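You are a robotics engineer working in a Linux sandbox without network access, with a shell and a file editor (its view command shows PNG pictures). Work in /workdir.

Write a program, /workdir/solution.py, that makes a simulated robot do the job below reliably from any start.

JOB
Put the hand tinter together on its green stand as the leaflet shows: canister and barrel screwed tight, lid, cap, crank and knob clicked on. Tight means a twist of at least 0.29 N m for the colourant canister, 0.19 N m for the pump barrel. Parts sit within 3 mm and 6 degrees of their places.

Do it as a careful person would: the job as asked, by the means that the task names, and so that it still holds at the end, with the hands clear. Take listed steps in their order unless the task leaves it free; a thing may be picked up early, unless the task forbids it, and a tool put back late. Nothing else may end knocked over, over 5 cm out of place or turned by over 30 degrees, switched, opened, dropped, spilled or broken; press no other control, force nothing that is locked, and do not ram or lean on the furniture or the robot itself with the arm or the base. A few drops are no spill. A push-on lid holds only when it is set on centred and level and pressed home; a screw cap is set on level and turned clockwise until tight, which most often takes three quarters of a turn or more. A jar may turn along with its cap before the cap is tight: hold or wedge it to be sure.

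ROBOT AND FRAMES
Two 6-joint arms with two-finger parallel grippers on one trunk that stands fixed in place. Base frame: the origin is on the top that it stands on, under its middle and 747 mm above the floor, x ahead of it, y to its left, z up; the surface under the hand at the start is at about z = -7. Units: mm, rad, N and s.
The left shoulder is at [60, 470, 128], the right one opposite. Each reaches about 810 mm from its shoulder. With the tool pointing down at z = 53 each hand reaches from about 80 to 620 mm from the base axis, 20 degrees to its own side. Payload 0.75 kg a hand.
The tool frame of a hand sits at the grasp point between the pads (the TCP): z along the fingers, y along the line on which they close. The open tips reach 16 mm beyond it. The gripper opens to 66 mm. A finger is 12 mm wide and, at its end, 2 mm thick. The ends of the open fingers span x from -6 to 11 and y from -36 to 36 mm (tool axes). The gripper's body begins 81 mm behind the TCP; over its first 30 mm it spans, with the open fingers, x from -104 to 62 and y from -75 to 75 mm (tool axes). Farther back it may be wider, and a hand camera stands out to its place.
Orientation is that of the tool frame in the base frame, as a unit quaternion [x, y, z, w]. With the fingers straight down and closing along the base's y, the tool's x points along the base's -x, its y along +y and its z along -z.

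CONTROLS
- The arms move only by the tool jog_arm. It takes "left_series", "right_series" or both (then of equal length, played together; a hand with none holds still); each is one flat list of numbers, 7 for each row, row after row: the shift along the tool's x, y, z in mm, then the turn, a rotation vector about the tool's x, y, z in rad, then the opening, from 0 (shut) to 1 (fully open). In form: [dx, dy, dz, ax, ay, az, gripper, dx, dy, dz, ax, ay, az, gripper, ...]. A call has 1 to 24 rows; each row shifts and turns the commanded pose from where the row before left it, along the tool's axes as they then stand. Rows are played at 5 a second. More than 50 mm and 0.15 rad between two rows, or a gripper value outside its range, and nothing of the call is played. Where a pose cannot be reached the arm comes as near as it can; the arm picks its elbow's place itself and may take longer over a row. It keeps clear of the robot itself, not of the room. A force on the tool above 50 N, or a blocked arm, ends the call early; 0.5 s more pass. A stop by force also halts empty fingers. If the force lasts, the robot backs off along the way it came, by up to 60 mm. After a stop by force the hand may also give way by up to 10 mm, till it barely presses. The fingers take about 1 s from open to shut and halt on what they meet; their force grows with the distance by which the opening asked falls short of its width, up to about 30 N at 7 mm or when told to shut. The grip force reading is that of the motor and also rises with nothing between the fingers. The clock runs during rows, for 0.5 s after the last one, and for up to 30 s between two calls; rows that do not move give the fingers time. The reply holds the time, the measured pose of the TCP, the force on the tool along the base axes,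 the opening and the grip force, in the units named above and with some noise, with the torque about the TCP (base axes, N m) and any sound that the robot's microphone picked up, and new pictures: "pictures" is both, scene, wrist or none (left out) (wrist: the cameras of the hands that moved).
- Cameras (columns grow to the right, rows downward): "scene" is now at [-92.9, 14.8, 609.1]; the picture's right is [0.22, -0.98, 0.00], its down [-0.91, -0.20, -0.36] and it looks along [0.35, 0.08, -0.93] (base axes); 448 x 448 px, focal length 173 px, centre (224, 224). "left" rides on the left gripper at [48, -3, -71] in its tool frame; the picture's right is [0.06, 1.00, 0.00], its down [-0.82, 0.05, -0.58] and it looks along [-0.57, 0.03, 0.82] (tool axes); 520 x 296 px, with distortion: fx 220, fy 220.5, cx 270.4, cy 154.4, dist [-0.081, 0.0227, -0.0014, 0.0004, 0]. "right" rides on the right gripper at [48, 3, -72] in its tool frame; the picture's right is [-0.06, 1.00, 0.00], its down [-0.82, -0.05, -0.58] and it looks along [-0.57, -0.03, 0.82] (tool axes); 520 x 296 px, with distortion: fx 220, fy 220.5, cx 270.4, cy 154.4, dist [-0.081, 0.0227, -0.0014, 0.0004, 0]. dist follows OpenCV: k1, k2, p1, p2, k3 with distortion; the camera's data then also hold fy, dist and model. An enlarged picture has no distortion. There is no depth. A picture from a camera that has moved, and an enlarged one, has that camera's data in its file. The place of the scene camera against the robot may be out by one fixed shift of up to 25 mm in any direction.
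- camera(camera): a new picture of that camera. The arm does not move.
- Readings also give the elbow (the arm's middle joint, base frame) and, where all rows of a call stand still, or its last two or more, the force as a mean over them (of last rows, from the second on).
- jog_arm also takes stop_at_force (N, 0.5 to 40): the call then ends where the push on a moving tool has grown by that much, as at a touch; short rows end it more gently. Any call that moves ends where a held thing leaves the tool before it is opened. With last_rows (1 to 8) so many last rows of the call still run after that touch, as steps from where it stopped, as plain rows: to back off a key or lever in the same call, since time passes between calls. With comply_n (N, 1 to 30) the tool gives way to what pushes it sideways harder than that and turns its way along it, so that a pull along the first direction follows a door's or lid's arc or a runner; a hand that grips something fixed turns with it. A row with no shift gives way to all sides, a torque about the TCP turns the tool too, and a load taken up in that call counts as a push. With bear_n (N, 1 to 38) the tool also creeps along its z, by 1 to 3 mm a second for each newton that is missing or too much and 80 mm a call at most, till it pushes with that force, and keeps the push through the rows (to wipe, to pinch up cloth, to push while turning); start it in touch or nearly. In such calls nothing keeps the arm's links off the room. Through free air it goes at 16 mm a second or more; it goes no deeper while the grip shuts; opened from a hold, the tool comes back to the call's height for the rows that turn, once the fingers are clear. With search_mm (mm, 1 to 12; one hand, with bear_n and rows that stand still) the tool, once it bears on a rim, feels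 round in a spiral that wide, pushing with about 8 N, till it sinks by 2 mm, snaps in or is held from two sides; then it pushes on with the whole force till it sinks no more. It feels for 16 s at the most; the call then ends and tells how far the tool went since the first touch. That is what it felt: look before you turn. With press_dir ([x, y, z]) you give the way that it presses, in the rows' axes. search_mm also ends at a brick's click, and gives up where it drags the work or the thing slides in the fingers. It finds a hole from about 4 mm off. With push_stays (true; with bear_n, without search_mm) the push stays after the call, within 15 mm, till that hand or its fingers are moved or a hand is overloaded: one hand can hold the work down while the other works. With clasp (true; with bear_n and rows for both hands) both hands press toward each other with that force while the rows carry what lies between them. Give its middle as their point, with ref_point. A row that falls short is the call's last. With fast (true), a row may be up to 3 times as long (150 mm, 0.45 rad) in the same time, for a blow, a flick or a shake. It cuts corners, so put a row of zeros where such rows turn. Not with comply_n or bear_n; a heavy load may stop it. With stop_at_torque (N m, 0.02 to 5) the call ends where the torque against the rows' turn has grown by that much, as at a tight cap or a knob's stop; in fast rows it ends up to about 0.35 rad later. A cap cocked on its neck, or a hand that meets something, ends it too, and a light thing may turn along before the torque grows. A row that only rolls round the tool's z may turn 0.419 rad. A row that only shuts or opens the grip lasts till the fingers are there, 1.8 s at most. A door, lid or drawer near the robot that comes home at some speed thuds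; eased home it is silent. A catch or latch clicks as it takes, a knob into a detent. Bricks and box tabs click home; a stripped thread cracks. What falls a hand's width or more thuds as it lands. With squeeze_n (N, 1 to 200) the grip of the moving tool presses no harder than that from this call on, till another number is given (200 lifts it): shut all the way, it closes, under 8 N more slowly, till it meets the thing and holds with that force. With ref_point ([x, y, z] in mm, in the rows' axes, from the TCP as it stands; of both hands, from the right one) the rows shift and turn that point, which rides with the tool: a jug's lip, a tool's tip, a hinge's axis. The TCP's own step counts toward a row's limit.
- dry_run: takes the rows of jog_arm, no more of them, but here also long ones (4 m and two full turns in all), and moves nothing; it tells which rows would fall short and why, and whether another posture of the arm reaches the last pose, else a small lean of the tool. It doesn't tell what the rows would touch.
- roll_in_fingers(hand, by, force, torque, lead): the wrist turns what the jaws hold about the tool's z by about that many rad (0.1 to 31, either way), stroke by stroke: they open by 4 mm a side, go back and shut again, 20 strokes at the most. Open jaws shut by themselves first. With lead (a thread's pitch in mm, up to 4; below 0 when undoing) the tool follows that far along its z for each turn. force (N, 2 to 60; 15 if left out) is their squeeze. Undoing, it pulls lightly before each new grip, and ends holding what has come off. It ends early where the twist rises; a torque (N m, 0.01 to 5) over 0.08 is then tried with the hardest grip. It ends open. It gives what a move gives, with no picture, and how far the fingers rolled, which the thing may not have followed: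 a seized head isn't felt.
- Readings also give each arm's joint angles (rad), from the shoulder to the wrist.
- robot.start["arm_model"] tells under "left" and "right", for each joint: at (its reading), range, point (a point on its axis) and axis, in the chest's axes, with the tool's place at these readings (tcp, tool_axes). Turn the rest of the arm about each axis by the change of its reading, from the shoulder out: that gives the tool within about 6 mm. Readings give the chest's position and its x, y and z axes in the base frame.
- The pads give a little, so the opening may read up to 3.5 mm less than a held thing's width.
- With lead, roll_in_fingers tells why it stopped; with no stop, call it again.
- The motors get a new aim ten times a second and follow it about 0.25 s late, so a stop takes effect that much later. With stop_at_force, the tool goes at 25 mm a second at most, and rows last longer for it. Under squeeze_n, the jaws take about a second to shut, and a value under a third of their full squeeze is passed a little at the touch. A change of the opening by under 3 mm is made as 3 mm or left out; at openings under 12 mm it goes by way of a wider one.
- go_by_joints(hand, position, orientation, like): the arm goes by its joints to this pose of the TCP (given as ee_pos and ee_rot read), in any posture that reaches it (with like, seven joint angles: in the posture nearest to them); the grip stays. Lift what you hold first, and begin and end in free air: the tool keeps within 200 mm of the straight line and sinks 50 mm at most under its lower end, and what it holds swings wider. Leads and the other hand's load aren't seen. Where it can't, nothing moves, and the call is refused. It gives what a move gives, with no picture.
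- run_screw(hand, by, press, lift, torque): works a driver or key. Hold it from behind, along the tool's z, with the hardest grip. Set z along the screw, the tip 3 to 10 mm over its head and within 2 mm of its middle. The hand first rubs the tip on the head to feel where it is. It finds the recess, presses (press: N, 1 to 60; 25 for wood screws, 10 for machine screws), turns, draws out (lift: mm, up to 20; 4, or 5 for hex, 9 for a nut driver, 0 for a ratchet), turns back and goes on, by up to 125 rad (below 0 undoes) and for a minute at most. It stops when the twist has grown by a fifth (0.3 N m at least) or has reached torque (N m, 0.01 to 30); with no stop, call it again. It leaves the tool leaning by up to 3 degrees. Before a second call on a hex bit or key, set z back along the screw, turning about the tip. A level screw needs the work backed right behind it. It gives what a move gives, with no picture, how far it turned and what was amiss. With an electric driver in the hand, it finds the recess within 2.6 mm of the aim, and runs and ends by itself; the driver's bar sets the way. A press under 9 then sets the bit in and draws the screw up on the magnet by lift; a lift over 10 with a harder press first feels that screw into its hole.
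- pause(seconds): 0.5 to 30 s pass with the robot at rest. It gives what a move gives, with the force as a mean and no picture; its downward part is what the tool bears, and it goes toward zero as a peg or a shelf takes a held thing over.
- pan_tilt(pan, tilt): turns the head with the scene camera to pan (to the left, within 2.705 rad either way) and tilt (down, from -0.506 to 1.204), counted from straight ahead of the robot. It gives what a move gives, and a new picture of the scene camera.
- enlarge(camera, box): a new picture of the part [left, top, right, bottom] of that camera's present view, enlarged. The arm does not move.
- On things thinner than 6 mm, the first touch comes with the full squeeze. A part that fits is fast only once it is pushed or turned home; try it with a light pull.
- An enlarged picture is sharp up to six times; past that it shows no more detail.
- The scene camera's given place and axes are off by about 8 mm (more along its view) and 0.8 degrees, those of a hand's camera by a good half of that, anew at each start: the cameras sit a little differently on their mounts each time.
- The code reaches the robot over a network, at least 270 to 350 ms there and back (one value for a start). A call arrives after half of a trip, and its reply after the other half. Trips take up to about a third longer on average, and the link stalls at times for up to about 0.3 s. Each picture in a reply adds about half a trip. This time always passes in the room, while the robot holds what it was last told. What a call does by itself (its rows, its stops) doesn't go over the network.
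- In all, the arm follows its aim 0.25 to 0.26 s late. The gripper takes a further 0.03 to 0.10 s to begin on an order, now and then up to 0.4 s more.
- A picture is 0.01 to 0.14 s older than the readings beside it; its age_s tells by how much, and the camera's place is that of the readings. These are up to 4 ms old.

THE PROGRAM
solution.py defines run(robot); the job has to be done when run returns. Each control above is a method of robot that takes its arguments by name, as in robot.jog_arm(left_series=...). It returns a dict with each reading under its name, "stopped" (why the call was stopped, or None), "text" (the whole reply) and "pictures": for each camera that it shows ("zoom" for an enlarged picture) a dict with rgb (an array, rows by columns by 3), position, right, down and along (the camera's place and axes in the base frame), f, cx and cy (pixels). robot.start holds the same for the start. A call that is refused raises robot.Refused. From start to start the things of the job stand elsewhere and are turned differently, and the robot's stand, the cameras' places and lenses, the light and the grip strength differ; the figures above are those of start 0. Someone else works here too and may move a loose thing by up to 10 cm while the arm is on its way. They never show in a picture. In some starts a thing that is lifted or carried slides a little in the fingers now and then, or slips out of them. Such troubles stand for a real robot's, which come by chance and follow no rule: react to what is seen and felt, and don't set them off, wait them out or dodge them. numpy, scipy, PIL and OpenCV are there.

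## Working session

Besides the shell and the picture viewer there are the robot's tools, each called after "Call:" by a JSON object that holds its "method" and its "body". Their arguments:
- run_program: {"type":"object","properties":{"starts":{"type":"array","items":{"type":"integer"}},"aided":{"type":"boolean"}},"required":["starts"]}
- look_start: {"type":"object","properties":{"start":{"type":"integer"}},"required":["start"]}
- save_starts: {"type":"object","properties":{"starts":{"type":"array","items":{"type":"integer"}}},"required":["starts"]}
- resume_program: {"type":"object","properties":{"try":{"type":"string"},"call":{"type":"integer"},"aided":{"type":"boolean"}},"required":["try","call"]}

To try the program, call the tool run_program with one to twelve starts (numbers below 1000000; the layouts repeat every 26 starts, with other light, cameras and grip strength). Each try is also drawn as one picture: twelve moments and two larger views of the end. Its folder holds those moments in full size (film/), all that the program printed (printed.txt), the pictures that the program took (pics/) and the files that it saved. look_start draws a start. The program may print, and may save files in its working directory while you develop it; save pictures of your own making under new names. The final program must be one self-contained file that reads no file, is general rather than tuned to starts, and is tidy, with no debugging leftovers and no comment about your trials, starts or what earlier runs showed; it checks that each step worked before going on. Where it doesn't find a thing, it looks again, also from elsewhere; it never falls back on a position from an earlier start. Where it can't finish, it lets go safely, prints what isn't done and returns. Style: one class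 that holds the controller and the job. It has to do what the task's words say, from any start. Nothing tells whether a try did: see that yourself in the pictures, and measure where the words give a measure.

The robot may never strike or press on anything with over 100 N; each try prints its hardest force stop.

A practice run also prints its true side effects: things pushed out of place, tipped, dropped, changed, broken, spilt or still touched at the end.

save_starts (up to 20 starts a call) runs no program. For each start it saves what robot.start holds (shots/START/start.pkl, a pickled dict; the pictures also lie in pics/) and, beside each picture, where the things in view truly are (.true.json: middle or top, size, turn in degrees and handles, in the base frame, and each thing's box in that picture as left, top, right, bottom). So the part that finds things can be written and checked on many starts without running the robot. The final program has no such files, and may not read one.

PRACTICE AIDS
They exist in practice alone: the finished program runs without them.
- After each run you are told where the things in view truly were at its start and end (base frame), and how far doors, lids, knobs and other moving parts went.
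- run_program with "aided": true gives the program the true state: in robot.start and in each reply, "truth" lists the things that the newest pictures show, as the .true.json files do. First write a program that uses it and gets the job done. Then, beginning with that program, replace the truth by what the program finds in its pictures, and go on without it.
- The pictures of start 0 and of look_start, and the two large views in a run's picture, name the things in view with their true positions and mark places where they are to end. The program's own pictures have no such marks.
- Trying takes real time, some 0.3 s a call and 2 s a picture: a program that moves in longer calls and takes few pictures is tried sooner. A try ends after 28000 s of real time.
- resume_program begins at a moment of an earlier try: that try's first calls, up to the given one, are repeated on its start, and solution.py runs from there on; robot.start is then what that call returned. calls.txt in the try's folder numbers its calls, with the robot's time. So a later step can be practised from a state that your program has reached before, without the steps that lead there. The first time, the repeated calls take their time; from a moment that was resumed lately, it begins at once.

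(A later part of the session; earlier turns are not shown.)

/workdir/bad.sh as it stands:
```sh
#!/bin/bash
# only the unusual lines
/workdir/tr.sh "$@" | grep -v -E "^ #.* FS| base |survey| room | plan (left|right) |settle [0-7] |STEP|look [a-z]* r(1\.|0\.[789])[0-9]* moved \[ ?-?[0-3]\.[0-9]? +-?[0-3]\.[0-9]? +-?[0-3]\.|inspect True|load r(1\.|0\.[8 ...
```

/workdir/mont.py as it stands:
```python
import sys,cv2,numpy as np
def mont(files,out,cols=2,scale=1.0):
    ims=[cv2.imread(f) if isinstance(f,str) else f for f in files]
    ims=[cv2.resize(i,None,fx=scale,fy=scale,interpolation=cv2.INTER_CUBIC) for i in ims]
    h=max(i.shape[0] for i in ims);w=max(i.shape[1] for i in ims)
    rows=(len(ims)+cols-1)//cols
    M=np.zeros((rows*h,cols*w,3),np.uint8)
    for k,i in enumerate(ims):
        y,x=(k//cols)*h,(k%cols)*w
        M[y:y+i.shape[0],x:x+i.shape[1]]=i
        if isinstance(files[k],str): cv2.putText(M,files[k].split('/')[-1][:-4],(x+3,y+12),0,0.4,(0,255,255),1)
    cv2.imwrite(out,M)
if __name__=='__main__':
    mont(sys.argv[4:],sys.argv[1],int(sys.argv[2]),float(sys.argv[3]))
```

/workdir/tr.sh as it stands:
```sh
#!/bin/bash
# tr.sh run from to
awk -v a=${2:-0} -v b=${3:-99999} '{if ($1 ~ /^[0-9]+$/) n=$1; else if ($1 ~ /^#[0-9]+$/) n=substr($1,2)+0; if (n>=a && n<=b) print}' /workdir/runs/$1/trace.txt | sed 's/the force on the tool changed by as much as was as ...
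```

Call:
{"method": "run_program", "body": {"starts": [6,12,29,31,33,35,36,38,52,53,54,56], "aided": true}}

```text
start 6: the program ran to its end; ended at 4168 s after 881 calls; force stops 0; side effects: none; picture: runs/049_start6/film.png
truly, at the start (base frame, mm): canister seal middle [378.0, 391.0, -6.0], turned -45.0 degrees; stirring paddle middle [334.0, 81.0, 51.0], turned -105.0 degrees; pump plunger middle [317.0, 18.0, 47.0], turned -105.0 degrees; dose collar middle [163.0, 30.0, -3.0], turned 167.0 degrees; colourant canister middle [406.0, 257.0, 18.0], turned -68.0 degrees; canister lid middle [363.0, 517.0, -1.0], turned -118.0 degrees; stirring crank middle [221.0, 451.0, -1.0], turned -8.0 degrees; pump barrel middle [96.0, 130.0, 7.0], turned -86.0 degrees; barrel cap middle [223.0, 333.0, -1.0], turned 132.0 degrees; plunger knob middle [382.0, 158.0, 3.0], turned -139.0 degrees; leaflet middle [427.0, -568.0, 123.0], turned -105.0 degrees; teal t-shirt middle [252.0, -307.0, 22.0], its own corners (two of the hem, then the upper outer ends) [[174.0, -291.0, -8.0], [246.0, -301.0, -9.0], [275.0, -414.0, -9.0], [218.0, -218.0, -9.0]], the middle of its top edge [327.0, -349.0, -5.0], 20% lying open
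truly, at the end (base frame, mm): canister seal middle [286.0, 295.0, 64.0], turned -60.0 degrees; stirring paddle middle [286.0, 295.0, 142.0], turned -103.0 degrees; pump plunger middle [317.0, 18.0, 47.0], turned -105.0 degrees; dose collar middle [163.0, 30.0, -3.0], turned 167.0 degrees; colourant canister middle [286.0, 295.0, 121.0], turned 3.0 degrees; canister lid middle [286.0, 295.0, 176.0], turned 168.0 degrees; stirring crank middle [221.0, 451.0, -1.0], turned -8.0 degrees; pump barrel middle [96.0, 130.0, 7.0], turned -86.0 degrees; barrel cap middle [223.0, 333.0, -1.0], turned 132.0 degrees; plunger knob middle [382.0, 158.0, 3.0], turned -139.0 degrees; leaflet middle [427.0, -568.0, 123.0], turned -105.0 degrees; teal t-shirt middle [252.0, -307.0, 22.0], its own corners (two of the hem, then the upper outer ends) [[174.0, -291.0, -8.0], [246.0, -301.0, -9.0], [275.0, -414.0, -9.0], [218.0, -218.0, -9.0]], the middle of its top edge [327.0, -349.0, -5.0], 20% lying open
todo 7

start 12: the program ran to its end; ended at 425 s after 177 calls; force stops 0; side effects: none; picture: runs/049_start12/film.png
truly, at the start (base frame, mm): canister seal middle [101.0, 231.0, -2.0], turned 116.0 degrees; stirring paddle middle [372.0, 64.0, 55.0], turned -93.0 degrees; pump plunger middle [369.0, -1.0, 51.0], turned -93.0 degrees; dose collar middle [176.0, 178.0, 1.0], turned -146.0 degrees; colourant canister middle [441.0, 231.0, 22.0], turned -88.0 degrees; canister lid middle [153.0, 316.0, 3.0], turned -166.0 degrees; stirring crank middle [371.0, 392.0, 3.0], turned -26.0 degrees; pump barrel middle [377.0, -136.0, 12.0], turned 127.0 degrees; barrel cap middle [439.0, -59.0, 3.0], turned -3.0 degrees; plunger knob middle [256.0, -133.0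, 7.0], turned -1.0 degrees; teal t-shirt middle [370.0, -332.0, 26.0], its own corners (two of the hem, then the upper outer ends) [[291.0, -333.0, -4.0], [363.0, -328.0, -4.0], [414.0, -433.0, -5.0], [319.0, -253.0, -5.0]], the middle of its top edge [453.0, -359.0, -1.0], 20% lying open; leaflet middle [595.0, -553.0, 127.0], turned -93.0 degrees; leaflet middle [619.0, 144.0, 127.0], turned -88.0 degrees
truly, at the end (base frame, mm): canister seal middle [282.0, 263.0, 68.0], turned 123.0 degrees; stirring paddle middle [372.0, 64.0, 55.0], turned -93.0 degrees; pump plunger middle [369.0, -1.0, 51.0], turned -93.0 degrees; dose collar middle [176.0, 178.0, 1.0], turned -146.0 degrees; colourant canister middle [171.0, 62.0, 22.0], turned 56.0 degrees; canister lid middle [153.0, 316.0, 3.0], turned -166.0 degrees; stirring crank middle [371.0, 392.0, 3.0], turned -26.0 degrees; pump barrel middle [377.0, -136.0, 12.0], turned 127.0 degrees; barrel cap middle [439.0, -59.0, 3.0], turned -3.0 degrees; plunger knob middle [256.0, -133.0, 7.0], turned -1.0 degrees; teal t-shirt middle [370.0, -332.0, 26.0], its own corners (two of the hem, then the upper outer ends) [[291.0, -333.0, -4.0], [363.0, -328.0, -4.0], [414.0, -433.0, -5.0], [319.0, -253.0, -5.0]], the middle of its top edge [453.0, -359.0, -1.0], 20% lying open; leaflet middle [595.0, -553.0, 127.0], turned -93.0 degrees
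CRASH
todo 10

start 29: the program ran to its end; ended at 1575 s after 955 calls; force stops 0; side effects: none; picture: runs/049_start29/film.png
truly, at the start (base frame, mm): canister seal middle [360.0, 109.0, 0.0], turned -55.0 degrees; stirring paddle middle [327.0, -46.0, 56.0], turned -93.0 degrees; pump plunger middle [324.0, -111.0, 53.0], turned -93.0 degrees; dose collar middle [68.0, 46.0, 3.0], turned 13.0 degrees; colourant canister middle [204.0, 269.0, 24.0], turned -118.0 degrees; canister lid middle [376.0, 211.0, 4.0], turned -134.0 degrees; stirring crank middle [93.0, 152.0, 5.0], turned 17.0 degrees; pump barrel middle [43.0, -145.0, 13.0], turned -52.0 degrees; barrel cap middle [407.0, -24.0, 4.0], turned 159.0 degrees; plunger knob middle [411.0, -151.0, 9.0], turned -59.0 degrees; leaflet middle [593.0, 105.0, 128.0], turned -81.0 degrees; teal t-shirt middle [327.0, -442.0, 28.0], its own corners (two of the hem, then the upper outer ends) [[248.0, -443.0, -3.0], [320.0, -437.0, -3.0], [372.0, -542.0, -3.0], [276.0, -363.0, -3.0]], the middle of its top edge [410.0, -468.0, 1.0], 20% lying open
truly, at the end (base frame, mm): canister seal middle [235.0, 154.0, 70.0], turned -88.0 degrees; stirring paddle middle [235.0, 153.0, 147.0], turned -92.0 degrees; pump plunger middle [232.0, 69.0, 147.0], turned -48.0 degrees; dose collar middle [232.0, 68.0, 179.0], turned 41.0 degrees; colourant canister middle [236.0, 154.0, 126.0], turned 101.0 degrees; canister lid middle [236.0, 154.0, 181.0], turned -179.0 degrees; stirring crank middle [235.0, 138.0, 206.0], turned -93.0 degrees; pump barrel middle [232.0, 69.0, 113.0], turned -136.0 degrees; barrel cap middle [232.0, 69.0, 164.0], turned 171.0 degrees; plunger knob middle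 [232.0, 69.0, 203.0], turned -19.0 degrees; teal t-shirt middle [327.0, -442.0, 28.0], its own corners (two of the hem, then the upper outer ends) [[248.0, -443.0, -3.0], [320.0, -437.0, -3.0], [372.0, -542.0, -3.0], [276.0, -363.0, -3.0]], the middle of its top edge [410.0, -468.0, 1.0], 20% lying open; leaflet middle [553.0, -661.0, 128.0], turned -93.0 degrees
todo 0

start 31: the program ran to its end; ended at 1522 s after 936 calls; force stops 0; side effects: none; picture: runs/049_start31/film.png
truly, at the start (base frame, mm): canister seal middle [146.0, 361.0, 1.0], turned -84.0 degrees; stirring paddle middle [312.0, 16.0, 57.0], turned -76.0 degrees; pump plunger middle [328.0, -47.0, 54.0], turned -76.0 degrees; dose collar middle [424.0, -175.0, 4.0], turned 46.0 degrees; colourant canister middle [275.0, 460.0, 25.0], turned 55.0 degrees; canister lid middle [315.0, 144.0, 5.0], turned -112.0 degrees; stirring crank middle [290.0, 334.0, 6.0], turned -105.0 degrees; pump barrel middle [441.0, 24.0, 14.0], turned -118.0 degrees; barrel cap middle [19.0, 163.0, 5.0], turned -19.0 degrees; plunger knob middle [223.0, -12.0, 10.0], turned 92.0 degrees; leaflet middle [523.0, 342.0, 129.0], turned -80.0 degrees; teal t-shirt middle [427.0, -363.0, 29.0], its own corners (two of the hem, then the upper outer ends) [[351.0, -387.0, -2.0], [419.0, -361.0, -2.0], [499.0, -446.0, -2.0], [355.0, -302.0, -2.0]], the middle of its top edge [514.0, -364.0, 2.0], 20% lying open
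truly, at the end (base frame, mm): stirring paddle middle [167.0, 180.0, 148.0], turned -76.0 degrees; pump plunger middle [188.0, 98.0, 148.0], turned -151.0 degrees; dose collar middle [188.0, 97.0, 180.0], turned 150.0 degrees; colourant canister middle [167.0, 181.0, 127.0], turned 30.0 degrees; canister lid middle [167.0, 181.0, 182.0], turned -158.0 degrees; stirring crank middle [171.0, 166.0, 207.0], turned -75.0 degrees; pump barrel middle [188.0, 98.0, 114.0], turned 0.0 degrees; barrel cap middle [188.0, 98.0, 164.0], turned 11.0 degrees; plunger knob middle [188.0, 97.0, 204.0], turned 78.0 degrees; teal t-shirt middle [427.0, -363.0, 29.0], its own corners (two of the hem, then the upper outer ends) [[351.0, -387.0, -2.0], [419.0, -361.0, -2.0], [499.0, -446.0, -2.0], [355.0, -302.0, -2.0]], the middle of its top edge [514.0, -364.0, 2.0], 20% lying open; leaflet middle [523.0, 342.0, 129.0], turned -80.0 degrees
todo 0

start 33: the program ran to its end; ended at 1770 s after 1091 calls; force stops 0; side effects: none; picture: runs/049_start33/film.png
truly, at the start (base frame, mm): canister seal middle [280.0, 365.0, -3.0], turned 78.0 degrees; stirring paddle middle [362.0, 74.0, 53.0], turned -84.0 degrees; pump plunger middle [368.0, 9.0, 50.0], turned -84.0 degrees; dose collar middle [106.0, -116.0, 0.0], turned 92.0 degrees; colourant canister middle [266.0, 508.0, 21.0], turned 175.0 degrees; canister lid middle [42.0, 306.0, 1.0], turned 112.0 degrees; stirring crank middle [362.0, 276.0, 1.0], turned 140.0 degrees; pump barrel middle [226.0, 18.0, 10.0], turned -142.0 degrees; barrel cap middle [165.0, -81.0, 1.0], turned -136.0 degrees; plunger knob middle [427.0, 105.0, 6.0], turned 60.0 degrees; teal t-shirt middle [418.0, -318.0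, 24.0], its own corners (two of the hem, then the upper outer ends) [[340.0, -330.0, -6.0], [411.0, -315.0, -6.0], [477.0, -411.0, -6.0], [356.0, -247.0, -6.0]], the middle of its top edge [504.0, -332.0, -2.0], 20% lying open; leaflet middle [673.0, -503.0, 125.0], turned -84.0 degrees; leaflet middle [622.0, 286.0, 125.0], turned -87.0 degrees
truly, at the end (base frame, mm): canister seal middle [243.0, 258.0, 67.0], turned 71.0 degrees; stirring paddle middle [243.0, 258.0, 144.0], turned -83.0 degrees; pump plunger middle [252.0, 174.0, 144.0], turned -100.0 degrees; dose collar middle [252.0, 173.0, 176.0], turned 68.0 degrees; colourant canister middle [243.0, 258.0, 123.0], turned 104.0 degrees; canister lid middle [244.0, 258.0, 179.0], turned 119.0 degrees; stirring crank middle [245.0, 242.0, 203.0], turned -84.0 degrees; pump barrel middle [252.0, 174.0, 110.0], turned -175.0 degrees; barrel cap middle [252.0, 174.0, 160.0], turned -85.0 degrees; plunger knob middle [252.0, 174.0, 200.0], turned 81.0 degrees; teal t-shirt middle [418.0, -318.0, 24.0], its own corners (two of the hem, then the upper outer ends) [[340.0, -330.0, -6.0], [411.0, -315.0, -6.0], [477.0, -411.0, -6.0], [356.0, -247.0, -6.0]], the middle of its top edge [504.0, -332.0, -2.0], 20% lying open
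todo 1

start 35: the program ran to its end; ended at 1308 s after 784 calls; force stops 0; side effects: none; picture: runs/049_start35/film.png
truly, at the start (base frame, mm): canister seal middle [367.0, 266.0, -5.0], turned 7.0 degrees; stirring paddle middle [352.0, -5.0, 52.0], turned -92.0 degrees; pump valve middle [404.0, 202.0, 3.0], turned 74.0 degrees; pump plunger middle [350.0, -70.0, 48.0], turned -92.0 degrees; dose collar middle [76.0, -70.0, -2.0], turned -143.0 degrees; colourant canister middle [107.0, 180.0, 19.0], turned 91.0 degrees; canister lid middle [141.0, 308.0, 0.0], turned -145.0 degrees; stirring crank middle [348.0, 159.0, 0.0], turned -154.0 degrees; pump barrel middle [438.0, -118.0, 8.0], turned 105.0 degrees; barrel cap middle [258.0, -195.0, 0.0], turned 94.0 degrees; plunger knob middle [422.0, 47.0, 4.0], turned -147.0 degrees; leaflet middle [622.0, 65.0, 124.0], turned -91.0 degrees; teal t-shirt middle [359.0, -401.0, 23.0], its own corners (two of the hem, then the upper outer ends) [[279.0, -404.0, -7.0], [352.0, -397.0, -8.0], [405.0, -501.0, -8.0], [306.0, -323.0, -8.0]], the middle of its top edge [442.0, -426.0, -4.0], 20% lying open
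truly, at the end (base frame, mm): canister seal middle [258.0, 192.0, 65.0], turned 7.0 degrees; stirring paddle middle [257.0, 192.0, 143.0], turned -88.0 degrees; pump valve middle [255.0, 107.0, 74.0], turned 30.0 degrees; pump plunger middle [255.0, 108.0, 142.0], turned -94.0 degrees; dose collar middle [255.0, 107.0, 174.0], turned -54.0 degrees; colourant canister middle [257.0, 193.0, 122.0], turned 55.0 degrees; canister lid middle [257.0, 193.0, 177.0], turned -87.0 degrees; stirring crank middle [257.0, 177.0, 202.0], turned -93.0 degrees; pump barrel middle [255.0, 108.0, 109.0], turned -152.0 degrees; barrel cap middle [255.0, 108.0, 159.0], turned -178.0 degrees; plunger knob middle [255.0, 108.0, 198.0], turned 168.0 degrees; teal t-shirt middle [359.0, -401.0, 23.0], its own corners (two of the hem, then the upper outer ends) [[279.0, -404.0, -7.0], [352.0, -397.0, -8.0], [405.0, -501.0, -8.0], [306.0, -323.0, -8.0]], the middle of its top edge [442.0, -426.0, -4.0], 20% lying open; leaflet middle [588.0, -617.0, 124.0], turned -92.0 degrees
todo 0

start 36: the program ran to its end; ended at 1373 s after 827 calls; force stops 0; side effects: none; picture: runs/049_start36/film.png
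truly, at the start (base frame, mm): canister seal middle [157.0, 67.0, -3.0], turned 17.0 degrees; stirring paddle middle [371.0, -5.0, 54.0], turned -91.0 degrees; pump valve middle [514.0, -37.0, 5.0], turned -67.0 degrees; pump plunger middle [370.0, -70.0, 50.0], turned -91.0 degrees; dose collar middle [466.0, 7.0, 0.0], turned -105.0 degrees; colourant canister middle [313.0, 314.0, 21.0], turned 137.0 degrees; canister lid middle [430.0, 250.0, 2.0], turned -5.0 degrees; stirring crank middle [382.0, 493.0, 2.0], turned 146.0 degrees; pump barrel middle [96.0, -25.0, 10.0], turned -114.0 degrees; barrel cap middle [144.0, 232.0, 2.0], turned -7.0 degrees; plunger knob middle [236.0, -99.0, 6.0], turned -4.0 degrees; leaflet middle [637.0, 243.0, 126.0], turned -86.0 degrees; teal t-shirt middle [385.0, -400.0, 25.0], its own corners (two of the hem, then the upper outer ends) [[306.0, -404.0, -5.0], [378.0, -396.0, -6.0], [433.0, -499.0, -6.0], [331.0, -323.0, -6.0]], the middle of its top edge [468.0, -424.0, -2.0], 20% lying open
truly, at the end (base frame, mm): stirring paddle middle [273.0, 191.0, 145.0], turned -93.0 degrees; pump plunger middle [272.0, 106.0, 144.0], turned -60.0 degrees; dose collar middle [272.0, 106.0, 176.0], turned -121.0 degrees; colourant canister middle [273.0, 191.0, 124.0], turned 52.0 degrees; canister lid middle [273.0, 191.0, 179.0], turned -50.0 degrees; stirring crank middle [273.0, 176.0, 204.0], turned -90.0 degrees; pump barrel middle [272.0, 106.0, 111.0], turned 74.0 degrees; barrel cap middle [272.0, 106.0, 161.0], turned 52.0 degrees; plunger knob middle [272.0, 106.0, 200.0], turned -18.0 degrees; teal t-shirt middle [385.0, -400.0, 25.0], its own corners (two of the hem, then the upper outer ends) [[306.0, -404.0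, -5.0], [378.0, -396.0, -6.0], [433.0, -499.0, -6.0], [331.0, -323.0, -6.0]], the middle of its top edge [468.0, -424.0, -2.0], 20% lying open
todo 0

start 38: the program ran to its end; ended at 4200 s after 1584 calls; force stops 0; side effects: none; picture: runs/049_start38/film.png
truly, at the start (base frame, mm): canister seal middle [101.0, 231.0, -2.0], turned 116.0 degrees; stirring paddle middle [372.0, 63.0, 55.0], turned -93.0 degrees; pump valve middle [144.0, -64.0, 6.0], turned -81.0 degrees; pump plunger middle [369.0, -1.0, 51.0], turned -93.0 degrees; dose collar middle [177.0, 177.0, 1.0], turned -146.0 degrees; colourant canister middle [442.0, 231.0, 22.0], turned -88.0 degrees; canister lid middle [153.0, 316.0, 3.0], turned -166.0 degrees; stirring crank middle [371.0, 392.0, 3.0], turned -26.0 degrees; pump barrel middle [377.0, -136.0, 12.0], turned 127.0 degrees; barrel cap middle [439.0, -59.0, 3.0], turned -3.0 degrees; plunger knob middle [256.0, -133.0, 7.0], turned -1.0 degrees; leaflet middle [619.0, 144.0, 127.0], turned -88.0 degrees; teal t-shirt middle [370.0, -333.0, 26.0], its own corners (two of the hem, then the upper outer ends) [[291.0, -333.0, -4.0], [363.0, -328.0, -4.0], [414.0, -433.0, -5.0], [319.0, -253.0, -5.0]], the middle of its top edge [453.0, -359.0, -1.0], 20% lying open
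truly, at the end (base frame, mm): canister seal middle [282.0, 263.0, 68.0], turned 127.0 degrees; stirring paddle middle [372.0, 63.0, 55.0], turned -93.0 degrees; pump valve middle [144.0, -64.0, 6.0], turned -81.0 degrees; pump plunger middle [369.0, -1.0, 51.0], turned -93.0 degrees; dose collar middle [177.0, 177.0, 1.0], turned -146.0 degrees; colourant canister middle [442.0, 231.0, 22.0], turned -88.0 degrees; canister lid middle [153.0, 316.0, 3.0], turned -166.0 degrees; stirring crank middle [371.0, 392.0, 3.0], turned -26.0 degrees; pump barrel middle [377.0, -136.0, 12.0], turned 127.0 degrees; barrel cap middle [439.0, -59.0, 3.0], turned -3.0 degrees; plunger knob middle [256.0, -133.0, 7.0], turned -1.0 degrees; teal t-shirt middle [370.0, -333.0, 26.0], its own corners (two of the hem, then the upper outer ends) [[291.0, -333.0, -4.0], [363.0, -328.0, -4.0], [414.0, -433.0, -5.0], [319.0, -253.0, -5.0]], the middle of its top edge [453.0, -359.0, -1.0], 20% lying open; leaflet middle [595.0, -554.0, 127.0], turned -93.0 degrees
todo 10

start 52: the program ran to its end; ended at 1906 s after 1190 calls; force stops 0; side effects: none; picture: runs/049_start52/film.png
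truly, at the start (base frame, mm): canister seal middle [108.0, 219.0, -3.0], turned 175.0 degrees; stirring paddle middle [330.0, 59.0, 53.0], turned -94.0 degrees; pump valve middle [259.0, 96.0, 5.0], turned 145.0 degrees; pump plunger middle [326.0, -6.0, 50.0], turned -94.0 degrees; dose collar middle [431.0, 124.0, 0.0], turned -102.0 degrees; colourant canister middle [74.0, 133.0, 21.0], turned 30.0 degrees; canister lid middle [403.0, 389.0, 1.0], turned -79.0 degrees; stirring crank middle [167.0, 375.0, 1.0], turned -125.0 degrees; pump barrel middle [218.0, -85.0, 10.0], turned -91.0 degrees; barrel cap middle [145.0, 1.0, 1.0], turned 88.0 degrees; plunger knob middle [315.0, 148.0, 6.0], turned 84.0 degrees; leaflet middle [544.0, -561.0, 125.0], turned -94.0 degrees; teal t-shirt middle [323.0, -337.0, 24.0], its own corners (two of the hem, then the upper outer ends) [[244.0, -337.0, -6.0], [316.0, -333.0, -6.0], [366.0, -439.0, -6.0], [273.0, -257.0, -6.0]], the middle of its top edge [405.0, -365.0, -3.0], 20% lying open; leaflet middle [600.0, 272.0, 125.0], turned -95.0 degrees
truly, at the end (base frame, mm): stirring paddle middle [243.0, 259.0, 144.0], turned -96.0 degrees; pump valve middle [237.0, 175.0, 76.0], turned 111.0 degrees; pump plunger middle [237.0, 175.0, 144.0], turned -94.0 degrees; dose collar middle [237.0, 174.0, 176.0], turned -106.0 degrees; colourant canister middle [243.0, 260.0, 123.0], turned 39.0 degrees; canister lid middle [242.0, 260.0, 179.0], turned -96.0 degrees; stirring crank middle [242.0, 244.0, 203.0], turned -93.0 degrees; pump barrel middle [237.0, 175.0, 110.0], turned 88.0 degrees; barrel cap middle [237.0, 175.0, 160.0], turned 132.0 degrees; plunger knob middle [237.0, 175.0, 200.0], turned 95.0 degrees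; teal t-shirt middle [323.0, -337.0, 24.0], its own corners (two of the hem, then the upper outer ends) [[244.0, -337.0, -6.0], [316.0, -333.0, -6.0], [366.0, -439.0, -6.0], [273.0, -257.0, -6.0]], the middle of its top edge [405.0, -365.0, -3.0], 20% lying open; leaflet middle [544.0, -561.0, 125.0], turned -94.0 degrees
todo 1

start 53: the program ran to its end; ended at 1592 s after 890 calls; force stops 0; side effects: none; picture: runs/049_start53/film.png
truly, at the start (base frame, mm): canister seal middle [215.0, -12.0, -1.0], turned -115.0 degrees; stirring paddle middle [278.0, -32.0, 55.0], turned -92.0 degrees; pump plunger middle [276.0, -97.0, 52.0], turned -92.0 degrees; dose collar middle [87.0, -14.0, 2.0], turned -140.0 degrees; colourant canister middle [29.0, 147.0, 23.0], turned 32.0 degrees; canister lid middle [317.0, 224.0, 3.0], turned -56.0 degrees; stirring crank middle [285.0, 418.0, 4.0], turned -166.0 degrees; pump barrel middle [201.0, -214.0, 12.0], turned -28.0 degrees; barrel cap middle [4.0, -204.0, 3.0], turned -88.0 degrees; plunger knob middle [240.0, 260.0, 8.0], turned 140.0 degrees; leaflet middle [566.0, 14.0, 128.0], turned -92.0 degrees; teal t-shirt middle [282.0, -428.0, 27.0], its own corners (two of the hem, then the upper outer ends) [[203.0, -430.0, -4.0], [275.0, -423.0, -4.0], [327.0, -528.0, -4.0], [230.0, -349.0, -4.0]], the middle of its top edge [365.0, -453.0, 0.0], 20% lying open
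truly, at the end (base frame, mm): stirring paddle middle [185.0, 167.0, 146.0], turned -89.0 degrees; pump plunger middle [182.0, 82.0, 146.0], turned -80.0 degrees; dose collar middle [182.0, 82.0, 178.0], turned -112.0 degrees; colourant canister middle [185.0, 167.0, 125.0], turned -11.0 degrees; canister lid middle [185.0, 167.0, 180.0], turned -58.0 degrees; stirring crank middle [185.0, 151.0, 205.0], turned -93.0 degrees; pump barrel middle [182.0, 82.0, 113.0], turned -16.0 degrees; barrel cap middle [182.0, 82.0, 163.0], turned 162.0 degrees; plunger knob middle [182.0, 82.0, 202.0], turned 170.0 degrees; teal t-shirt middle [282.0, -428.0, 27.0], its own corners (two of the hem, then the upper outer ends) [[203.0, -430.0, -4.0], [275.0, -423.0, -4.0], [327.0, -528.0, -4.0], [230.0, -349.0, -4.0]], the middle of its top edge [365.0, -453.0, 0.0], 20% lying open; leaflet middle [510.0, -646.0, 128.0], turned -92.0 degrees
todo 0

start 54: the program ran to its end; ended at 1613 s after 968 calls; force stops 0; side effects: none; picture: runs/049_start54/film.png
truly, at the start (base frame, mm): canister seal middle [50.0, 167.0, -1.0], turned -43.0 degrees; stirring paddle middle [311.0, -15.0, 56.0], turned -85.0 degrees; pump valve middle [311.0, 130.0, 7.0], turned -164.0 degrees; pump plunger middle [316.0, -80.0, 52.0], turned -85.0 degrees; dose collar middle [209.0, -8.0, 2.0], turned 0.0 degrees; colourant canister middle [389.0, 286.0, 23.0], turned 170.0 degrees; canister lid middle [93.0, 336.0, 4.0], turned 68.0 degrees; stirring crank middle [206.0, 360.0, 4.0], turned -82.0 degrees; pump barrel middle [410.0, -138.0, 12.0], turned 117.0 degrees; barrel cap middle [264.0, 286.0, 4.0], turned 163.0 degrees; plunger knob middle [133.0, 15.0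, 8.0], turned 133.0 degrees; teal t-shirt middle [362.0, -408.0, 27.0], its own corners (two of the hem, then the upper outer ends) [[283.0, -419.0, -3.0], [354.0, -404.0, -3.0], [419.0, -502.0, -4.0], [301.0, -336.0, -4.0]], the middle of its top edge [447.0, -423.0, 0.0], 20% lying open; leaflet middle [614.0, -597.0, 128.0], turned -85.0 degrees; leaflet middle [596.0, 115.0, 128.0], turned -87.0 degrees
truly, at the end (base frame, mm): stirring paddle middle [195.0, 170.0, 147.0], turned -86.0 degrees; pump valve middle [202.0, 86.0, 78.0], turned 170.0 degrees; pump plunger middle [202.0, 86.0, 146.0], turned 5.0 degrees; dose collar middle [202.0, 85.0, 178.0], turned -39.0 degrees; colourant canister middle [195.0, 171.0, 126.0], turned 164.0 degrees; canister lid middle [195.0, 171.0, 181.0], turned 26.0 degrees; stirring crank middle [195.0, 155.0, 206.0], turned -87.0 degrees; pump barrel middle [202.0, 86.0, 113.0], turned -42.0 degrees; barrel cap middle [202.0, 86.0, 163.0], turned -175.0 degrees; plunger knob middle [202.0, 85.0, 203.0], turned -132.0 degrees; teal t-shirt middle [362.0, -408.0, 27.0], its own corners (two of the hem, then the upper outer ends) [[283.0, -419.0, -3.0], [354.0, -404.0, -3.0], [419.0, -502.0, -4.0], [301.0, -336.0, -4.0]], the middle of its top edge [447.0, -423.0, 0.0], 20% lying open
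todo 0

start 56: the program ran to its end; ended at 1643 s after 991 calls; force stops 0; side effects: none; picture: runs/049_start56/film.png
truly, at the start (base frame, mm): canister seal middle [16.0, 180.0, -1.0], turned 164.0 degrees; stirring paddle middle [300.0, 12.0, 56.0], turned -76.0 degrees; pump valve middle [279.0, 130.0, 7.0], turned 98.0 degrees; pump plunger middle [315.0, -51.0, 52.0], turned -76.0 degrees; dose collar middle [81.0, 157.0, 2.0], turned -14.0 degrees; colourant canister middle [233.0, 297.0, 23.0], turned 21.0 degrees; canister lid middle [309.0, 210.0, 4.0], turned 29.0 degrees; stirring crank middle [226.0, 392.0, 4.0], turned -62.0 degrees; pump barrel middle [104.0, -248.0, 12.0], turned 127.0 degrees; barrel cap middle [400.0, 43.0, 4.0], turned 92.0 degrees; plunger knob middle [409.0, -59.0, 8.0], turned 167.0 degrees; leaflet middle [552.0, 176.0, 128.0], turned -75.0 degrees; teal t-shirt middle [412.0, -368.0, 27.0], its own corners (two of the hem, then the upper outer ends) [[336.0, -391.0, -3.0], [404.0, -366.0, -3.0], [483.0, -452.0, -4.0], [340.0, -306.0, -4.0]], the middle of its top edge [498.0, -370.0, 0.0], 20% lying open
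truly, at the end (base frame, mm): stirring paddle middle [156.0, 177.0, 147.0], turned -77.0 degrees; pump valve middle [176.0, 95.0, 78.0], turned 67.0 degrees; pump plunger middle [176.0, 95.0, 146.0], turned -155.0 degrees; dose collar middle [176.0, 95.0, 178.0], turned -150.0 degrees; colourant canister middle [156.0, 178.0, 126.0], turned 24.0 degrees; canister lid middle [156.0, 178.0, 181.0], turned 27.0 degrees; stirring crank middle [159.0, 162.0, 206.0], turned -77.0 degrees; pump barrel middle [176.0, 95.0, 113.0], turned 0.0 degrees; barrel cap middle [176.0, 95.0, 163.0], turned 45.0 degrees; plunger knob middle [176.0, 95.0, 202.0], turned -165.0 degrees; teal t-shirt middle [412.0, -368.0, 27.0], its own corners (two of the hem, then the upper outer ends) [[336.0, -391.0, -3.0], [404.0, -366.0, -3.0], [483.0, -452.0, -4.0], [340.0, -306.0, -4.0]], the middle of its top edge [498.0, -370.0, 0.0], 20% lying open
todo 0
```

```bash
cd /workdir; tail -14 runs/049_start12/trace.txt | cut -c1-150; ./bad.sh 049_start12 | grep -v "^ *\(File\|\^\|~\)" | head -14; echo == 38; ./tr.sh 049_start38 60 330 | grep -v -E " base |settle|survey left .*None" | cut -c1-130| head -30; echo == 6; ./bad.sh 049_start6 | head -24; grep -h END runs/049*/trace.txt | sed 's/\[.*\]//'
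```

```text
    ~~~~~~~~~~~~~^^^^^^
  File "/workdir/tracer.py", line 100, in fit_part
    try: return super().fit_part(step)
                ~~~~~~~~~~~~~~~~^^^^^^
  File "/workdir/sol.py", line 1900, in fit_part
    seated = self.brought and self.confirm(step, step.rest, step.home) and not self.in_vain
                              ~~~~~~~~~~~~^^^^^^^^^^^^^^^^^^^^^^^^^^^^
  File "/workdir/sol.py", line 1750, in confirm
    return self.inspect(step, heights)
           ~~~~~~~~~~~~^^^^^^^^^^^^^^^
  File "/workdir/tracer.py", line 96, in inspect
    s.say('  inspect',bool(r),'r%.2f s%.2f sh%.2f'%(f.rating,f.support,f.shown),six(inv(s.on_stand(step.x,h[0]))@f.pose),t and 'T %s yaw%.0f tilt%d fo
                                                    ^^^^^^^^
AttributeError: 'types.SimpleNamespace' object has no attribute 'rating'
 38 t92 cal left 13 [-0. 0.4 -0.2 1.5 -1.5 0.5] [-0.9 1.4 1.7] stand [286.8 225.2 -7.2] -92.7
 61 t170 cal right 25 [ 1.2 0.4 -0.7 -3.6 -0.8 1.4] [ 0.1 -0.7 0.8] stand [283.5 222.1 -6.8] -93.3
 114 t275 look canister LOST
 114 t275 search canister
 131 t316 look canister LOST
 131 t316 search canister
 144 t359 look canister r0.93 moved [ 67.9 22.5 -70. ] tilt 90 sunk 0.0
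 149 t366 look canister r0.59 moved [0.2 0.6 0.6] tilt 90 sunk 0.6
 162 t389 load None [ 0. -0. 0.] [ 0. -0. 0.]
canister: it does not lie well between the fingers
BUG ~~~~~~~~~~~~^^^^^^^^^^^^^^^^^^^^^^^^^^^^
 return self.inspect(step, heights)
 s.say(' inspect',bool(r),'r%.2f s%.2f sh%.2f'%(f.rating,f.support,f.shown),six(inv(s.on_stand(step.x,h[0]))@f.pose),t and 'T %s yaw%.0f til
AttributeError: 'types.SimpleNamespace' object has no attribute 'rating'
== 38
 67 t207 look seal r1.04 moved [-0. 0.5 0.5] tilt 0 sunk 0.5
 71 t211 look seal r1.04 moved [-0.1 -0.1 0.5] tilt 0 sunk 1.0
 80 t226 take left score 1.7 slant 0 site 8 w 35.6 [106. 229.1 15.4]
 83 t231 load r0.99 sh0.81 [-0.5 -0.2 0. ] [ 0.2 -0.9 -0. ]
 103 t257 lower 11 [-38.7 0.7 67.7] ok F [-2.4, 1.4, 12.9]
 107 t261 inspect True r0.98 s0.93 sh1.00 [0.2 0.2 0.5] [ 0.1 -0. 0.3] T [-1. -2.] yaw-140 tilt0 foot70
 107 t261 STEP canister 380s
 113 t271 look canister r1.30 moved [-0.5 -0.5 0.2] tilt 90 sunk -0.4
 117 t275 look canister LOST
 117 t275 search canister
 125 t285 survey scene {'canister': 1.16, 'paddle': 1.01, 'lid': 1.0, 'crank': 1.08, 'valve': 0.98, 'barrel': 0.69, 'plunger': 1.0
 130 t312 look canister r1.31 moved [-0.4 -0.4 0.3] tilt 90 sunk -0.3
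 134 t316 look canister LOST
 134 t316 search canister
 142 t327 survey scene {'canister': 1.1, 'paddle': 1.0, 'lid': 1.0, 'crank': 1.07, 'valve': 0.98, 'barrel': 0.76, 'plunger': 1.0, 
 147 t357 look canister r1.30 moved [-0.2 -0.1 0.1] tilt 90 sunk -0.3
 151 t361 look canister LOST
 151 t361 search canister
 159 t372 survey scene {'canister': 0.8, 'paddle': 1.01, 'lid': 1.0, 'crank': 1.07, 'valve': 0.98, 'barrel': 0.78, 'plunger': 1.01
 159 t372 plan right via [240. 0.] z1.0 -16.9 9.5s
 164 t412 survey right {'canister': 0.57}
 164 t412 look canister r0.57 moved [-44.2 -54.8 -1.8] tilt 90 sunk -1.9
 164 t412 plan right via [150. 60.] z1.0 -5.5 10.2s
 169 t428 survey right {'canister': None}
 169 t428 look canister LOST
 169 t428 search canister
 179 t445 survey scene {'canister': 0.8, 'paddle': 1.0, 'lid': 1.0, 'crank': 1.08, 'valve': 0.97, 'barrel': 0.7, 'plunger': 1.0, '
 179 t445 plan right via [240. 0.] z1.0 -16.9 9.3s
 184 t484 survey right {'canister': None}
 184 t484 look canister LOST
== 6
 35 t81 cal left 13 [ 0.3 0.6 0.1 -3.1 -0.6 0.6] [ 0.6 5. -6.2] stand [274.4 251.4 -13.7] -104.9
 58 t148 cal right 25 [-0.8 0. -0. 1.2 1. -2. ] [ 2. -1.6 7.6] stand [278.4 255.6 -12.8] -104.7
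 106 t244 look canister r1.02 moved [-4. 0. -0.2] tilt 90 sunk -0.1
 176 t377 screw sum 19.3 n5 5.8/0.04 5.8/0.09 1.6/-0.31 0.4/0.15
 198 t407 load r0.95 sh0.84 [-0.9 -0.1 3. ] [0.5 0.9 0.3]
 234 t454 inspect False r1.03 s0.80 sh0.90 [-0. 0.3 3.9] [-0.8 0.4 1.2] T [-0. -2.] yaw2 tilt0 foot98
 261 t498 load r1.06 sh0.96 [ 1.1 -0.6 -0.1] [-0.4 -0.9 -0.1]
 #305 left hand would fall short: row 1 (row 1: the arm would meet the robot's body; short by 5.0 mm and 0.035 rad; no clear posture reaches
 #306 left hand would fall short: row 1 (row 1: the arm would meet the robot's body; short by 9.0 mm and 0.017 rad; no clear posture reaches
 #307 left hand would fall short: row 1 (row 1: the arm would meet the robot's body; short by 5.0 mm and 0.035 rad; no clear posture reaches
 #308 left hand would fall short: row 1 (row 1: the arm would meet the robot's body; short by 9.0 mm and 0.017 rad; no clear posture reaches
 #309 left hand would fall short: row 1 (row 1: the arm would meet the robot's body; short by 5.0 mm and 0.035 rad; no clear posture reaches
 #310 left hand would fall short: row 1 (row 1: the arm would meet the robot's body; short by 9.0 mm and 0.017 rad; no clear posture reaches
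 #311 left hand would fall short: row 1 (row 1: the arm would meet the robot's body; short by 5.0 mm and 0.035 rad; no clear posture reaches
 #312 left hand would fall short: row 1 (row 1: the arm would meet the robot's body; short by 9.0 mm and 0.017 rad; no clear posture reaches
 #313 left hand would fall short: row 1 (row 1: the arm would meet the robot's body; short by 5.0 mm and 0.035 rad; no clear posture reaches
 #314 left hand would fall short: row 1 (row 1: the arm would meet the robot's body; short by 9.0 mm and 0.017 rad; no clear posture reaches
 #319 left hand would fall short: row 1 (row 1: the arm would meet the robot's body; short by 80.0 mm and 0.314 rad; no clear posture reache
 #320 left hand would fall short: row 1 (row 1: the arm would meet the robot's body; short by 68.0 mm and 0.89 rad; no clear posture reaches
 #321 left hand would fall short: row 1 (row 1: the arm would meet the robot's body; short by 80.0 mm and 0.314 rad; no clear posture reache
 #322 left hand would fall short: row 1 (row 1: the arm would meet the robot's body; short by 68.0 mm and 0.89 rad; no clear posture reaches
 #323 left hand would fall short: row 1 (row 1: the arm would meet the robot's body; short by 80.0 mm and 0.314 rad; no clear posture reache
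 #324 left hand would fall short: row 1 (row 1: the arm would meet the robot's body; short by 68.0 mm and 0.89 rad; no clear posture reaches
 #325 left hand would fall short: row 1 (row 1: the arm would meet the robot's body; short by 80.0 mm and 0.314 rad; no clear posture reache
    try: a.run();a.say('END',a.to_do(),'%.0fs'%(time.time()-T.t0),'cpu %.0f'%time.process_time(),'mem %d'%(__import__('resource').getrusage(0).ru_maxrss/1000))
 955 t1575 END  1890s cpu 147 mem 222
 936 t1522 END  1768s cpu 107 mem 223
1091 t1770 END  2121s cpu 128 mem 225
 784 t1308 END  1563s cpu 99 mem 220
 827 t1372 END  1655s cpu 106 mem 218
1584 t4200 END  4507s cpu 1491 mem 510
1190 t1906 END  2308s cpu 165 mem 228
 890 t1592 END  1895s cpu 141 mem 224
 968 t1613 END  1865s cpu 140 mem 226
 991 t1643 END  1908s cpu 138 mem 224
 881 t4168 END  6529s cpu 3602 mem 358
```

```bash
cd /workdir && for r in 33 52; do n=$(grep -m1 "STEP knob" runs/049_start$r/trace.txt | awk '{print $1}'); echo == $r; ./tr.sh 049_start$r $n $((n+110)) | grep -v -E " base |settle" | cut -c1-130; tail -3 runs/049_start$r/trace.txt; done; python3 mont.py /tmp/m.png 3 0.9 runs/049_start38/v0113_look.jpg runs/049_start38/v0117_look.jpg runs/049_start38/v0164_look.jpg runs/049_start12/v0144_look.jpg runs/049_start12/v0149_look.jpg runs/049_start12/v0162_load.jpg
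```

```text
== 33
 755 t1280 inspect True r0.96 s0.87 sh0.85 [-0. -0.3 -0.1] [-0.1 0.2 1. ] T [2. 2.] yaw152 tilt0 foot179
 755 t1280 STEP knob 1505s
 760 t1287 look knob r1.07 moved [ 0.3 0.5 -0.1] tilt 0 sunk -0.2
 764 t1291 look knob r1.10 moved [-0.3 0.1 0.3] tilt 0 sunk 0.1
 773 t1306 take left score 9.1 slant 0 site 19 w 28.3 [423. 105. 21.6]
 776 t1312 load r1.08 sh0.93 [0.2 0.2 0.9] [ 0.1 -1.3 0.1]
 787 t1328 lower 7 [ 46.6 0.6 194.2] ok F [-1.8, 0.8, 10.4]
 791 t1332 inspect True r1.11 s0.94 sh1.00 [0.6 0.2 0.7] [-0.2 0.1 1. ] T [3. 3.] yaw165 tilt0 foot198
 #799 heard: snap F [-2.4, 3.7, 16.7] Tz 0.02 w 5.0 {'bear_n': 15}
 804 t1353 inspect True r1.10 s0.93 sh0.90 [-0.2 0.2 0.2] [-0.1 0.1 0.9] T [2. 3.] yaw165 tilt0 foot197
 804 t1353 STEP crank 1593s
 805 t1353 inspect False r0.00 s0.45 sh0.05 [ 0. 0.4 -0. ] [ 1.1 -0. -1.7] T [17. 4.] yaw-0 tilt0 foot200
 808 t1360 inspect True r0.71 s0.67 sh1.00 [ 0.4 0.1 -0.5] [-0.2 0.5 -0. ] T [18. 3.] yaw-0 tilt0 foot200
 809 t1360 inspect False r0.96 s0.83 sh1.00 [ 3.8 -0.1 -1.8] [-0.6 -0.2 0.3] T [18. 3.] yaw-0 tilt0 foot200
 812 t1369 inspect False r1.01 s0.87 sh1.00 [ 4.4 -0.1 -2.2] [-0.5 -0.4 0.3] T [18. 3.] yaw-0 tilt0 foot200
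crank: it is not home
 813 t1374 STEP crank 1619s
 814 t1374 inspect False r1.00 s0.86 sh1.00 [ 4.7 -0.1 -4. ] [-0.8 -0.4 0.2] T [18. 3.] yaw-0 tilt0 foot200
 817 t1382 inspect False r1.02 s0.89 sh1.00 [ 4.4 1.3 -3.7] [-1. 0.2 -0. ] T [19. 3.] yaw-0 tilt0 foot200
 822 t1390 look crank r1.06 moved [-1.6 1.6 -0. ] tilt 2 sunk 193.8
 826 t1394 look crank r0.99 moved [-0.1 -0.7 0.6] tilt 3 sunk 194.2
 #835 heard: pop F [-1.8, 2.1, -3.7] Tz 0.01 w 21.0 
 835 t1408 take left score 8.9 slant 0 site 10 w 21.0 [240.5 253.9 208.1]
 837 t1409 load r1.03 sh0.72 [ 1.1 0.2 -1.3] [ 0.1 -1.4 0.7]
 849 t1427 lower 8 [-39.5 0.1 196.5] ok F [-0.2, -0.3, 12.6]
 853 t1432 inspect True r0.99 s0.88 sh1.00 [ 0.2 0.4 -1.2] [-0. -0.2 -0.2] T [17. 3.] yaw-0 tilt0 foot200
crank: it does not click
crank: it does not click
Giving up: the crank could not be fitted. Not done: crank.
1091 t1770 END ['crank'] 2121s cpu 128 mem 225
== 52
 794 t1354 inspect True r1.08 s0.97 sh1.00 [-0.2 0.4 1.7] [ 0.1 -0.2 -1.1] T [1. 4.] yaw-13 tilt0 foot177
 794 t1354 STEP knob 1638s
 800 t1362 look knob r1.15 moved [0. 0.6 0. ] tilt 0 sunk 0.1
 804 t1365 look knob r1.15 moved [0.1 0.3 0.2] tilt 0 sunk 0.3
 813 t1380 take left score 7.3 slant 15 site 19 w 28.3 [317.5 149.1 22. ]
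 816 t1384 load r1.08 sh0.94 [ 2.1 -0.2 -0.1] [-0. 0.5 -0. ]
 827 t1400 lower 7 [ 46. -0.5 195.7] ok F [2.2, 0.3, 12.7]
 833 t1410 inspect True r0.98 s0.83 sh1.00 [ 0.4 -0.1 0.3] [-0. -0.3 1.3] T [2. 4.] yaw-172 tilt0 foot196
 #843 heard: snap F [-1.1, 5.3, 39.3] Tz 0.0 w 5.1 {'bear_n': 33}
 846 t1432 inspect True r1.08 s0.92 sh1.00 [-0.2 0. 0.2] [ 0. -0.1 0.3] T [1. 4.] yaw-172 tilt0 foot195
 846 t1432 STEP crank 1728s
 847 t1432 inspect False r0.00 s0.92 sh0.12 [ 0.9 -0.3 0.2] [-0.4 -0.3 0.6] T [16. 5.] yaw0 tilt0 foot197
 850 t1440 inspect False r1.01 s0.88 sh1.00 [ 3.6 1. -2.4] [-1.1 0.4 0.2] T [18. 5.] yaw0 tilt0 foot197
 855 t1449 look crank r1.06 moved [-0.7 1. -0.2] tilt 2 sunk 195.6
 859 t1453 look crank r1.02 moved [-0.2 -0. -0.1] tilt 2 sunk 195.2
 #868 heard: pop F [-2.1, 3.1, -2.3] Tz 0.03 w 21.1 
 868 t1466 take left score 9.4 slant 0 site 10 w 21.1 [238.2 255.6 210.5]
 870 t1468 load r0.99 sh0.75 [ 0.5 0. -0.7] [ 0.1 -1.5 0.1]
 881 t1483 lower 7 [-39.5 0.8 196.8] ok F [0.3, 0.8, 12.7]
 885 t1488 inspect True r1.01 s0.87 sh1.00 [ 0.6 0.2 -1.1] [-0. -0.4 0.3] T [17. 4.] yaw0 tilt0 foot197
crank: it does not click
 900 t1513 STEP crank 1831s
 901 t1513 inspect True r0.98 s0.85 sh0.96 [ 0.6 0.5 -1.3] [ 0.5 -0.3 0.3] T [17. 5.] yaw0 tilt0 foot197
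crank: it does not click
Giving up: the crank could not be fitted. Not done: crank.
1190 t1906 END ['crank'] 2308s cpu 165 mem 228
```

View /tmp/m.png

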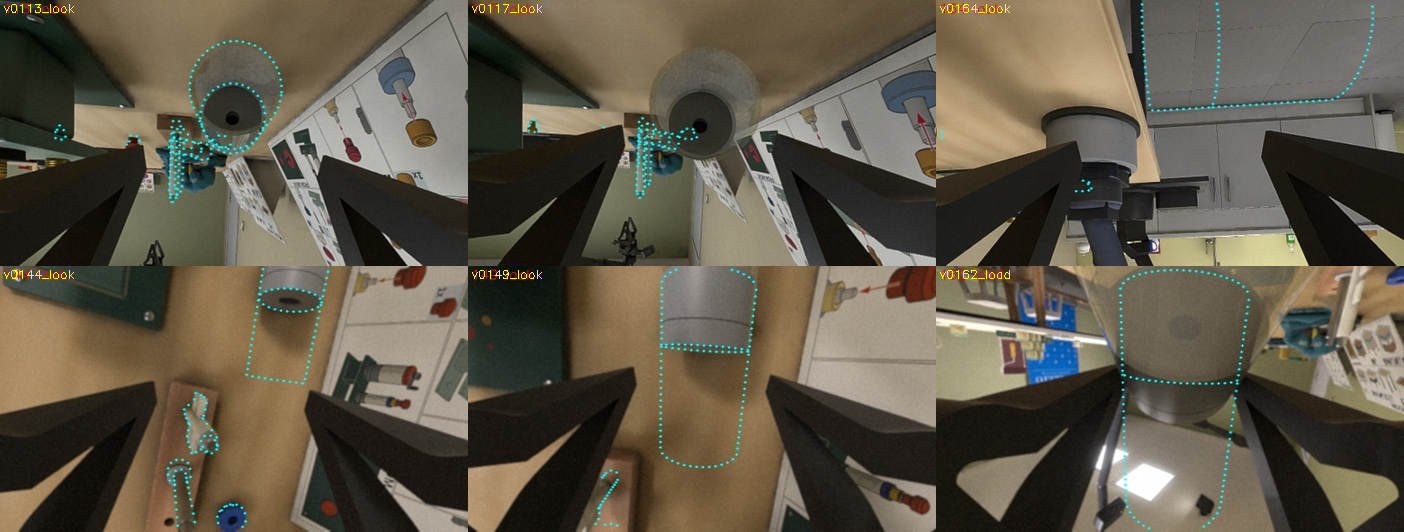

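```bash
cd /workdir && ./tr.sh 049_start33 835 1091 | grep -E "heard|take|lower|click" | cut -c1-110; grep -h "heard" runs/04[49]*/trace.txt | sed 's/.*heard/heard/; s/ F .*//' | sort | uniq -c; ./tr.sh 049_start33 804 817 | grep base; grep -l "heard: pop" runs/*/trace.txt; ./tr.sh 049_start33 0 804 | grep -B3 -A2 heard | cut -c1-110 | head -14; python3 mont.py /tmp/m.png 3 0.9 runs/049_start33/v0808_inspect.jpg runs/049_start33/v0812_inspect.jpg runs/049_start52/v0850_inspect.jpg
```

```text
 #835 heard: pop F [-1.8, 2.1, -3.7] Tz 0.01 w 21.0 
 835 t1408 take left score 8.9 slant 0 site 10 w 21.0 [240.5 253.9 208.1]
 849 t1427 lower 8 [-39.5 0.1 196.5] ok F [-0.2, -0.3, 12.6]
crank: it does not click
 888 t1482 take left score 9.3 slant 0 site 10 w 21.0 [242.1 256.2 210.6]
 903 t1502 lower 7 [-39.8 1.3 195.9] ok F [1.2, 0.1, 12.2]
crank: it does not click
 941 t1555 take left score 9.3 slant 0 site 10 w 21.0 [242. 255.6 210.7]
 960 t1580 lower 7 [-40.1 -0.4 196.6] ok F [1.3, -0.9, 14.6]
crank: it does not click
1000 t1634 take left score 9.3 slant 0 site 10 w 21.0 [242. 255.9 210.7]
1014 t1653 lower 7 [-39.6 0.5 196.3] ok F [-1.2, 0.6, 12.1]
crank: it does not click
1054 t1708 take left score 9.4 slant 0 site 10 w 20.7 [241.2 256.1 210.6]
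1067 t1725 lower 7 [-39.3 0.7 196.6] ok F [-1.1, 0.8, 15.5]
crank: it does not click
      2 heard: pop
     67 heard: snap
      1 heard: thud
 804 t1353 base s0.83 sh0.15 [ 0.7 -0.1 1.1]
 805 t1353 base s0.00 sh0.00 [0. 0. 0.]
 808 t1360 base s0.78 sh0.89 [0.4 1. 0.2]
 809 t1360 base s0.77 sh0.89 [0.4 1. 0.3]
 812 t1369 base s0.76 sh0.89 [0.4 0.7 0.3]
 814 t1374 base s0.81 sh0.90 [0.6 0.9 0.4]
 817 t1382 base s0.80 sh0.89 [ 0.7 1.3 -0.1]
runs/049_start33/trace.txt
runs/049_start52/trace.txt
 302 t570 base s0.63 sh0.46 [-0.3 0.5 -0.6]
 302 t570 inspect True r1.00 s0.78 sh1.00 [0.1 0.2 0.9] [-0.1 -0.8 1.6] T [2. 4.] yaw-158 tilt0 foot181
 308 t581 settle 1 [ 0.2 -0.4 -5.7] [ 0.9 -1.2 -5.5]
 #311 heard: snap F [-3.0, 5.8, 29.2] Tz -0.08 w 30.0 {'bear_n': 25}
 314 t590 base s0.85 sh0.39 [-0.3 0.4 -0.3]
 314 t590 inspect True r1.16 s0.93 sh0.92 [0.3 0.3 1.4] [-0.3 -0. -1.2] T [3. 4.] yaw-158 tilt0 foot180
--
 367 t674 base s0.90 sh0.81 [ 0.7 -0.5 1.3]
 367 t674 inspect True r1.08 s0.93 sh1.00 [ 1.2 -0.5 -0.1] [-0.3 -0.1 0.6] T [17. 2.] yaw-0 tilt0 foot201
 373 t684 settle 1 [ 0.7 0.7 -5.9] [ 1.2 -1.5 -5.8]
 #376 heard: snap F [-3.4, 3.6, 28.8] Tz 0.02 w 11.5 {'bear_n': 25}
 379 t694 base s0.91 sh0.84 [ 0. -0.4 1.1]
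 379 t694 inspect True r1.07 s0.94 sh1.00 [ 0.7 0.4 -0.5] [0.3 0. 0. ] T [17. 4.] yaw-0 tilt0 foot200
--
```

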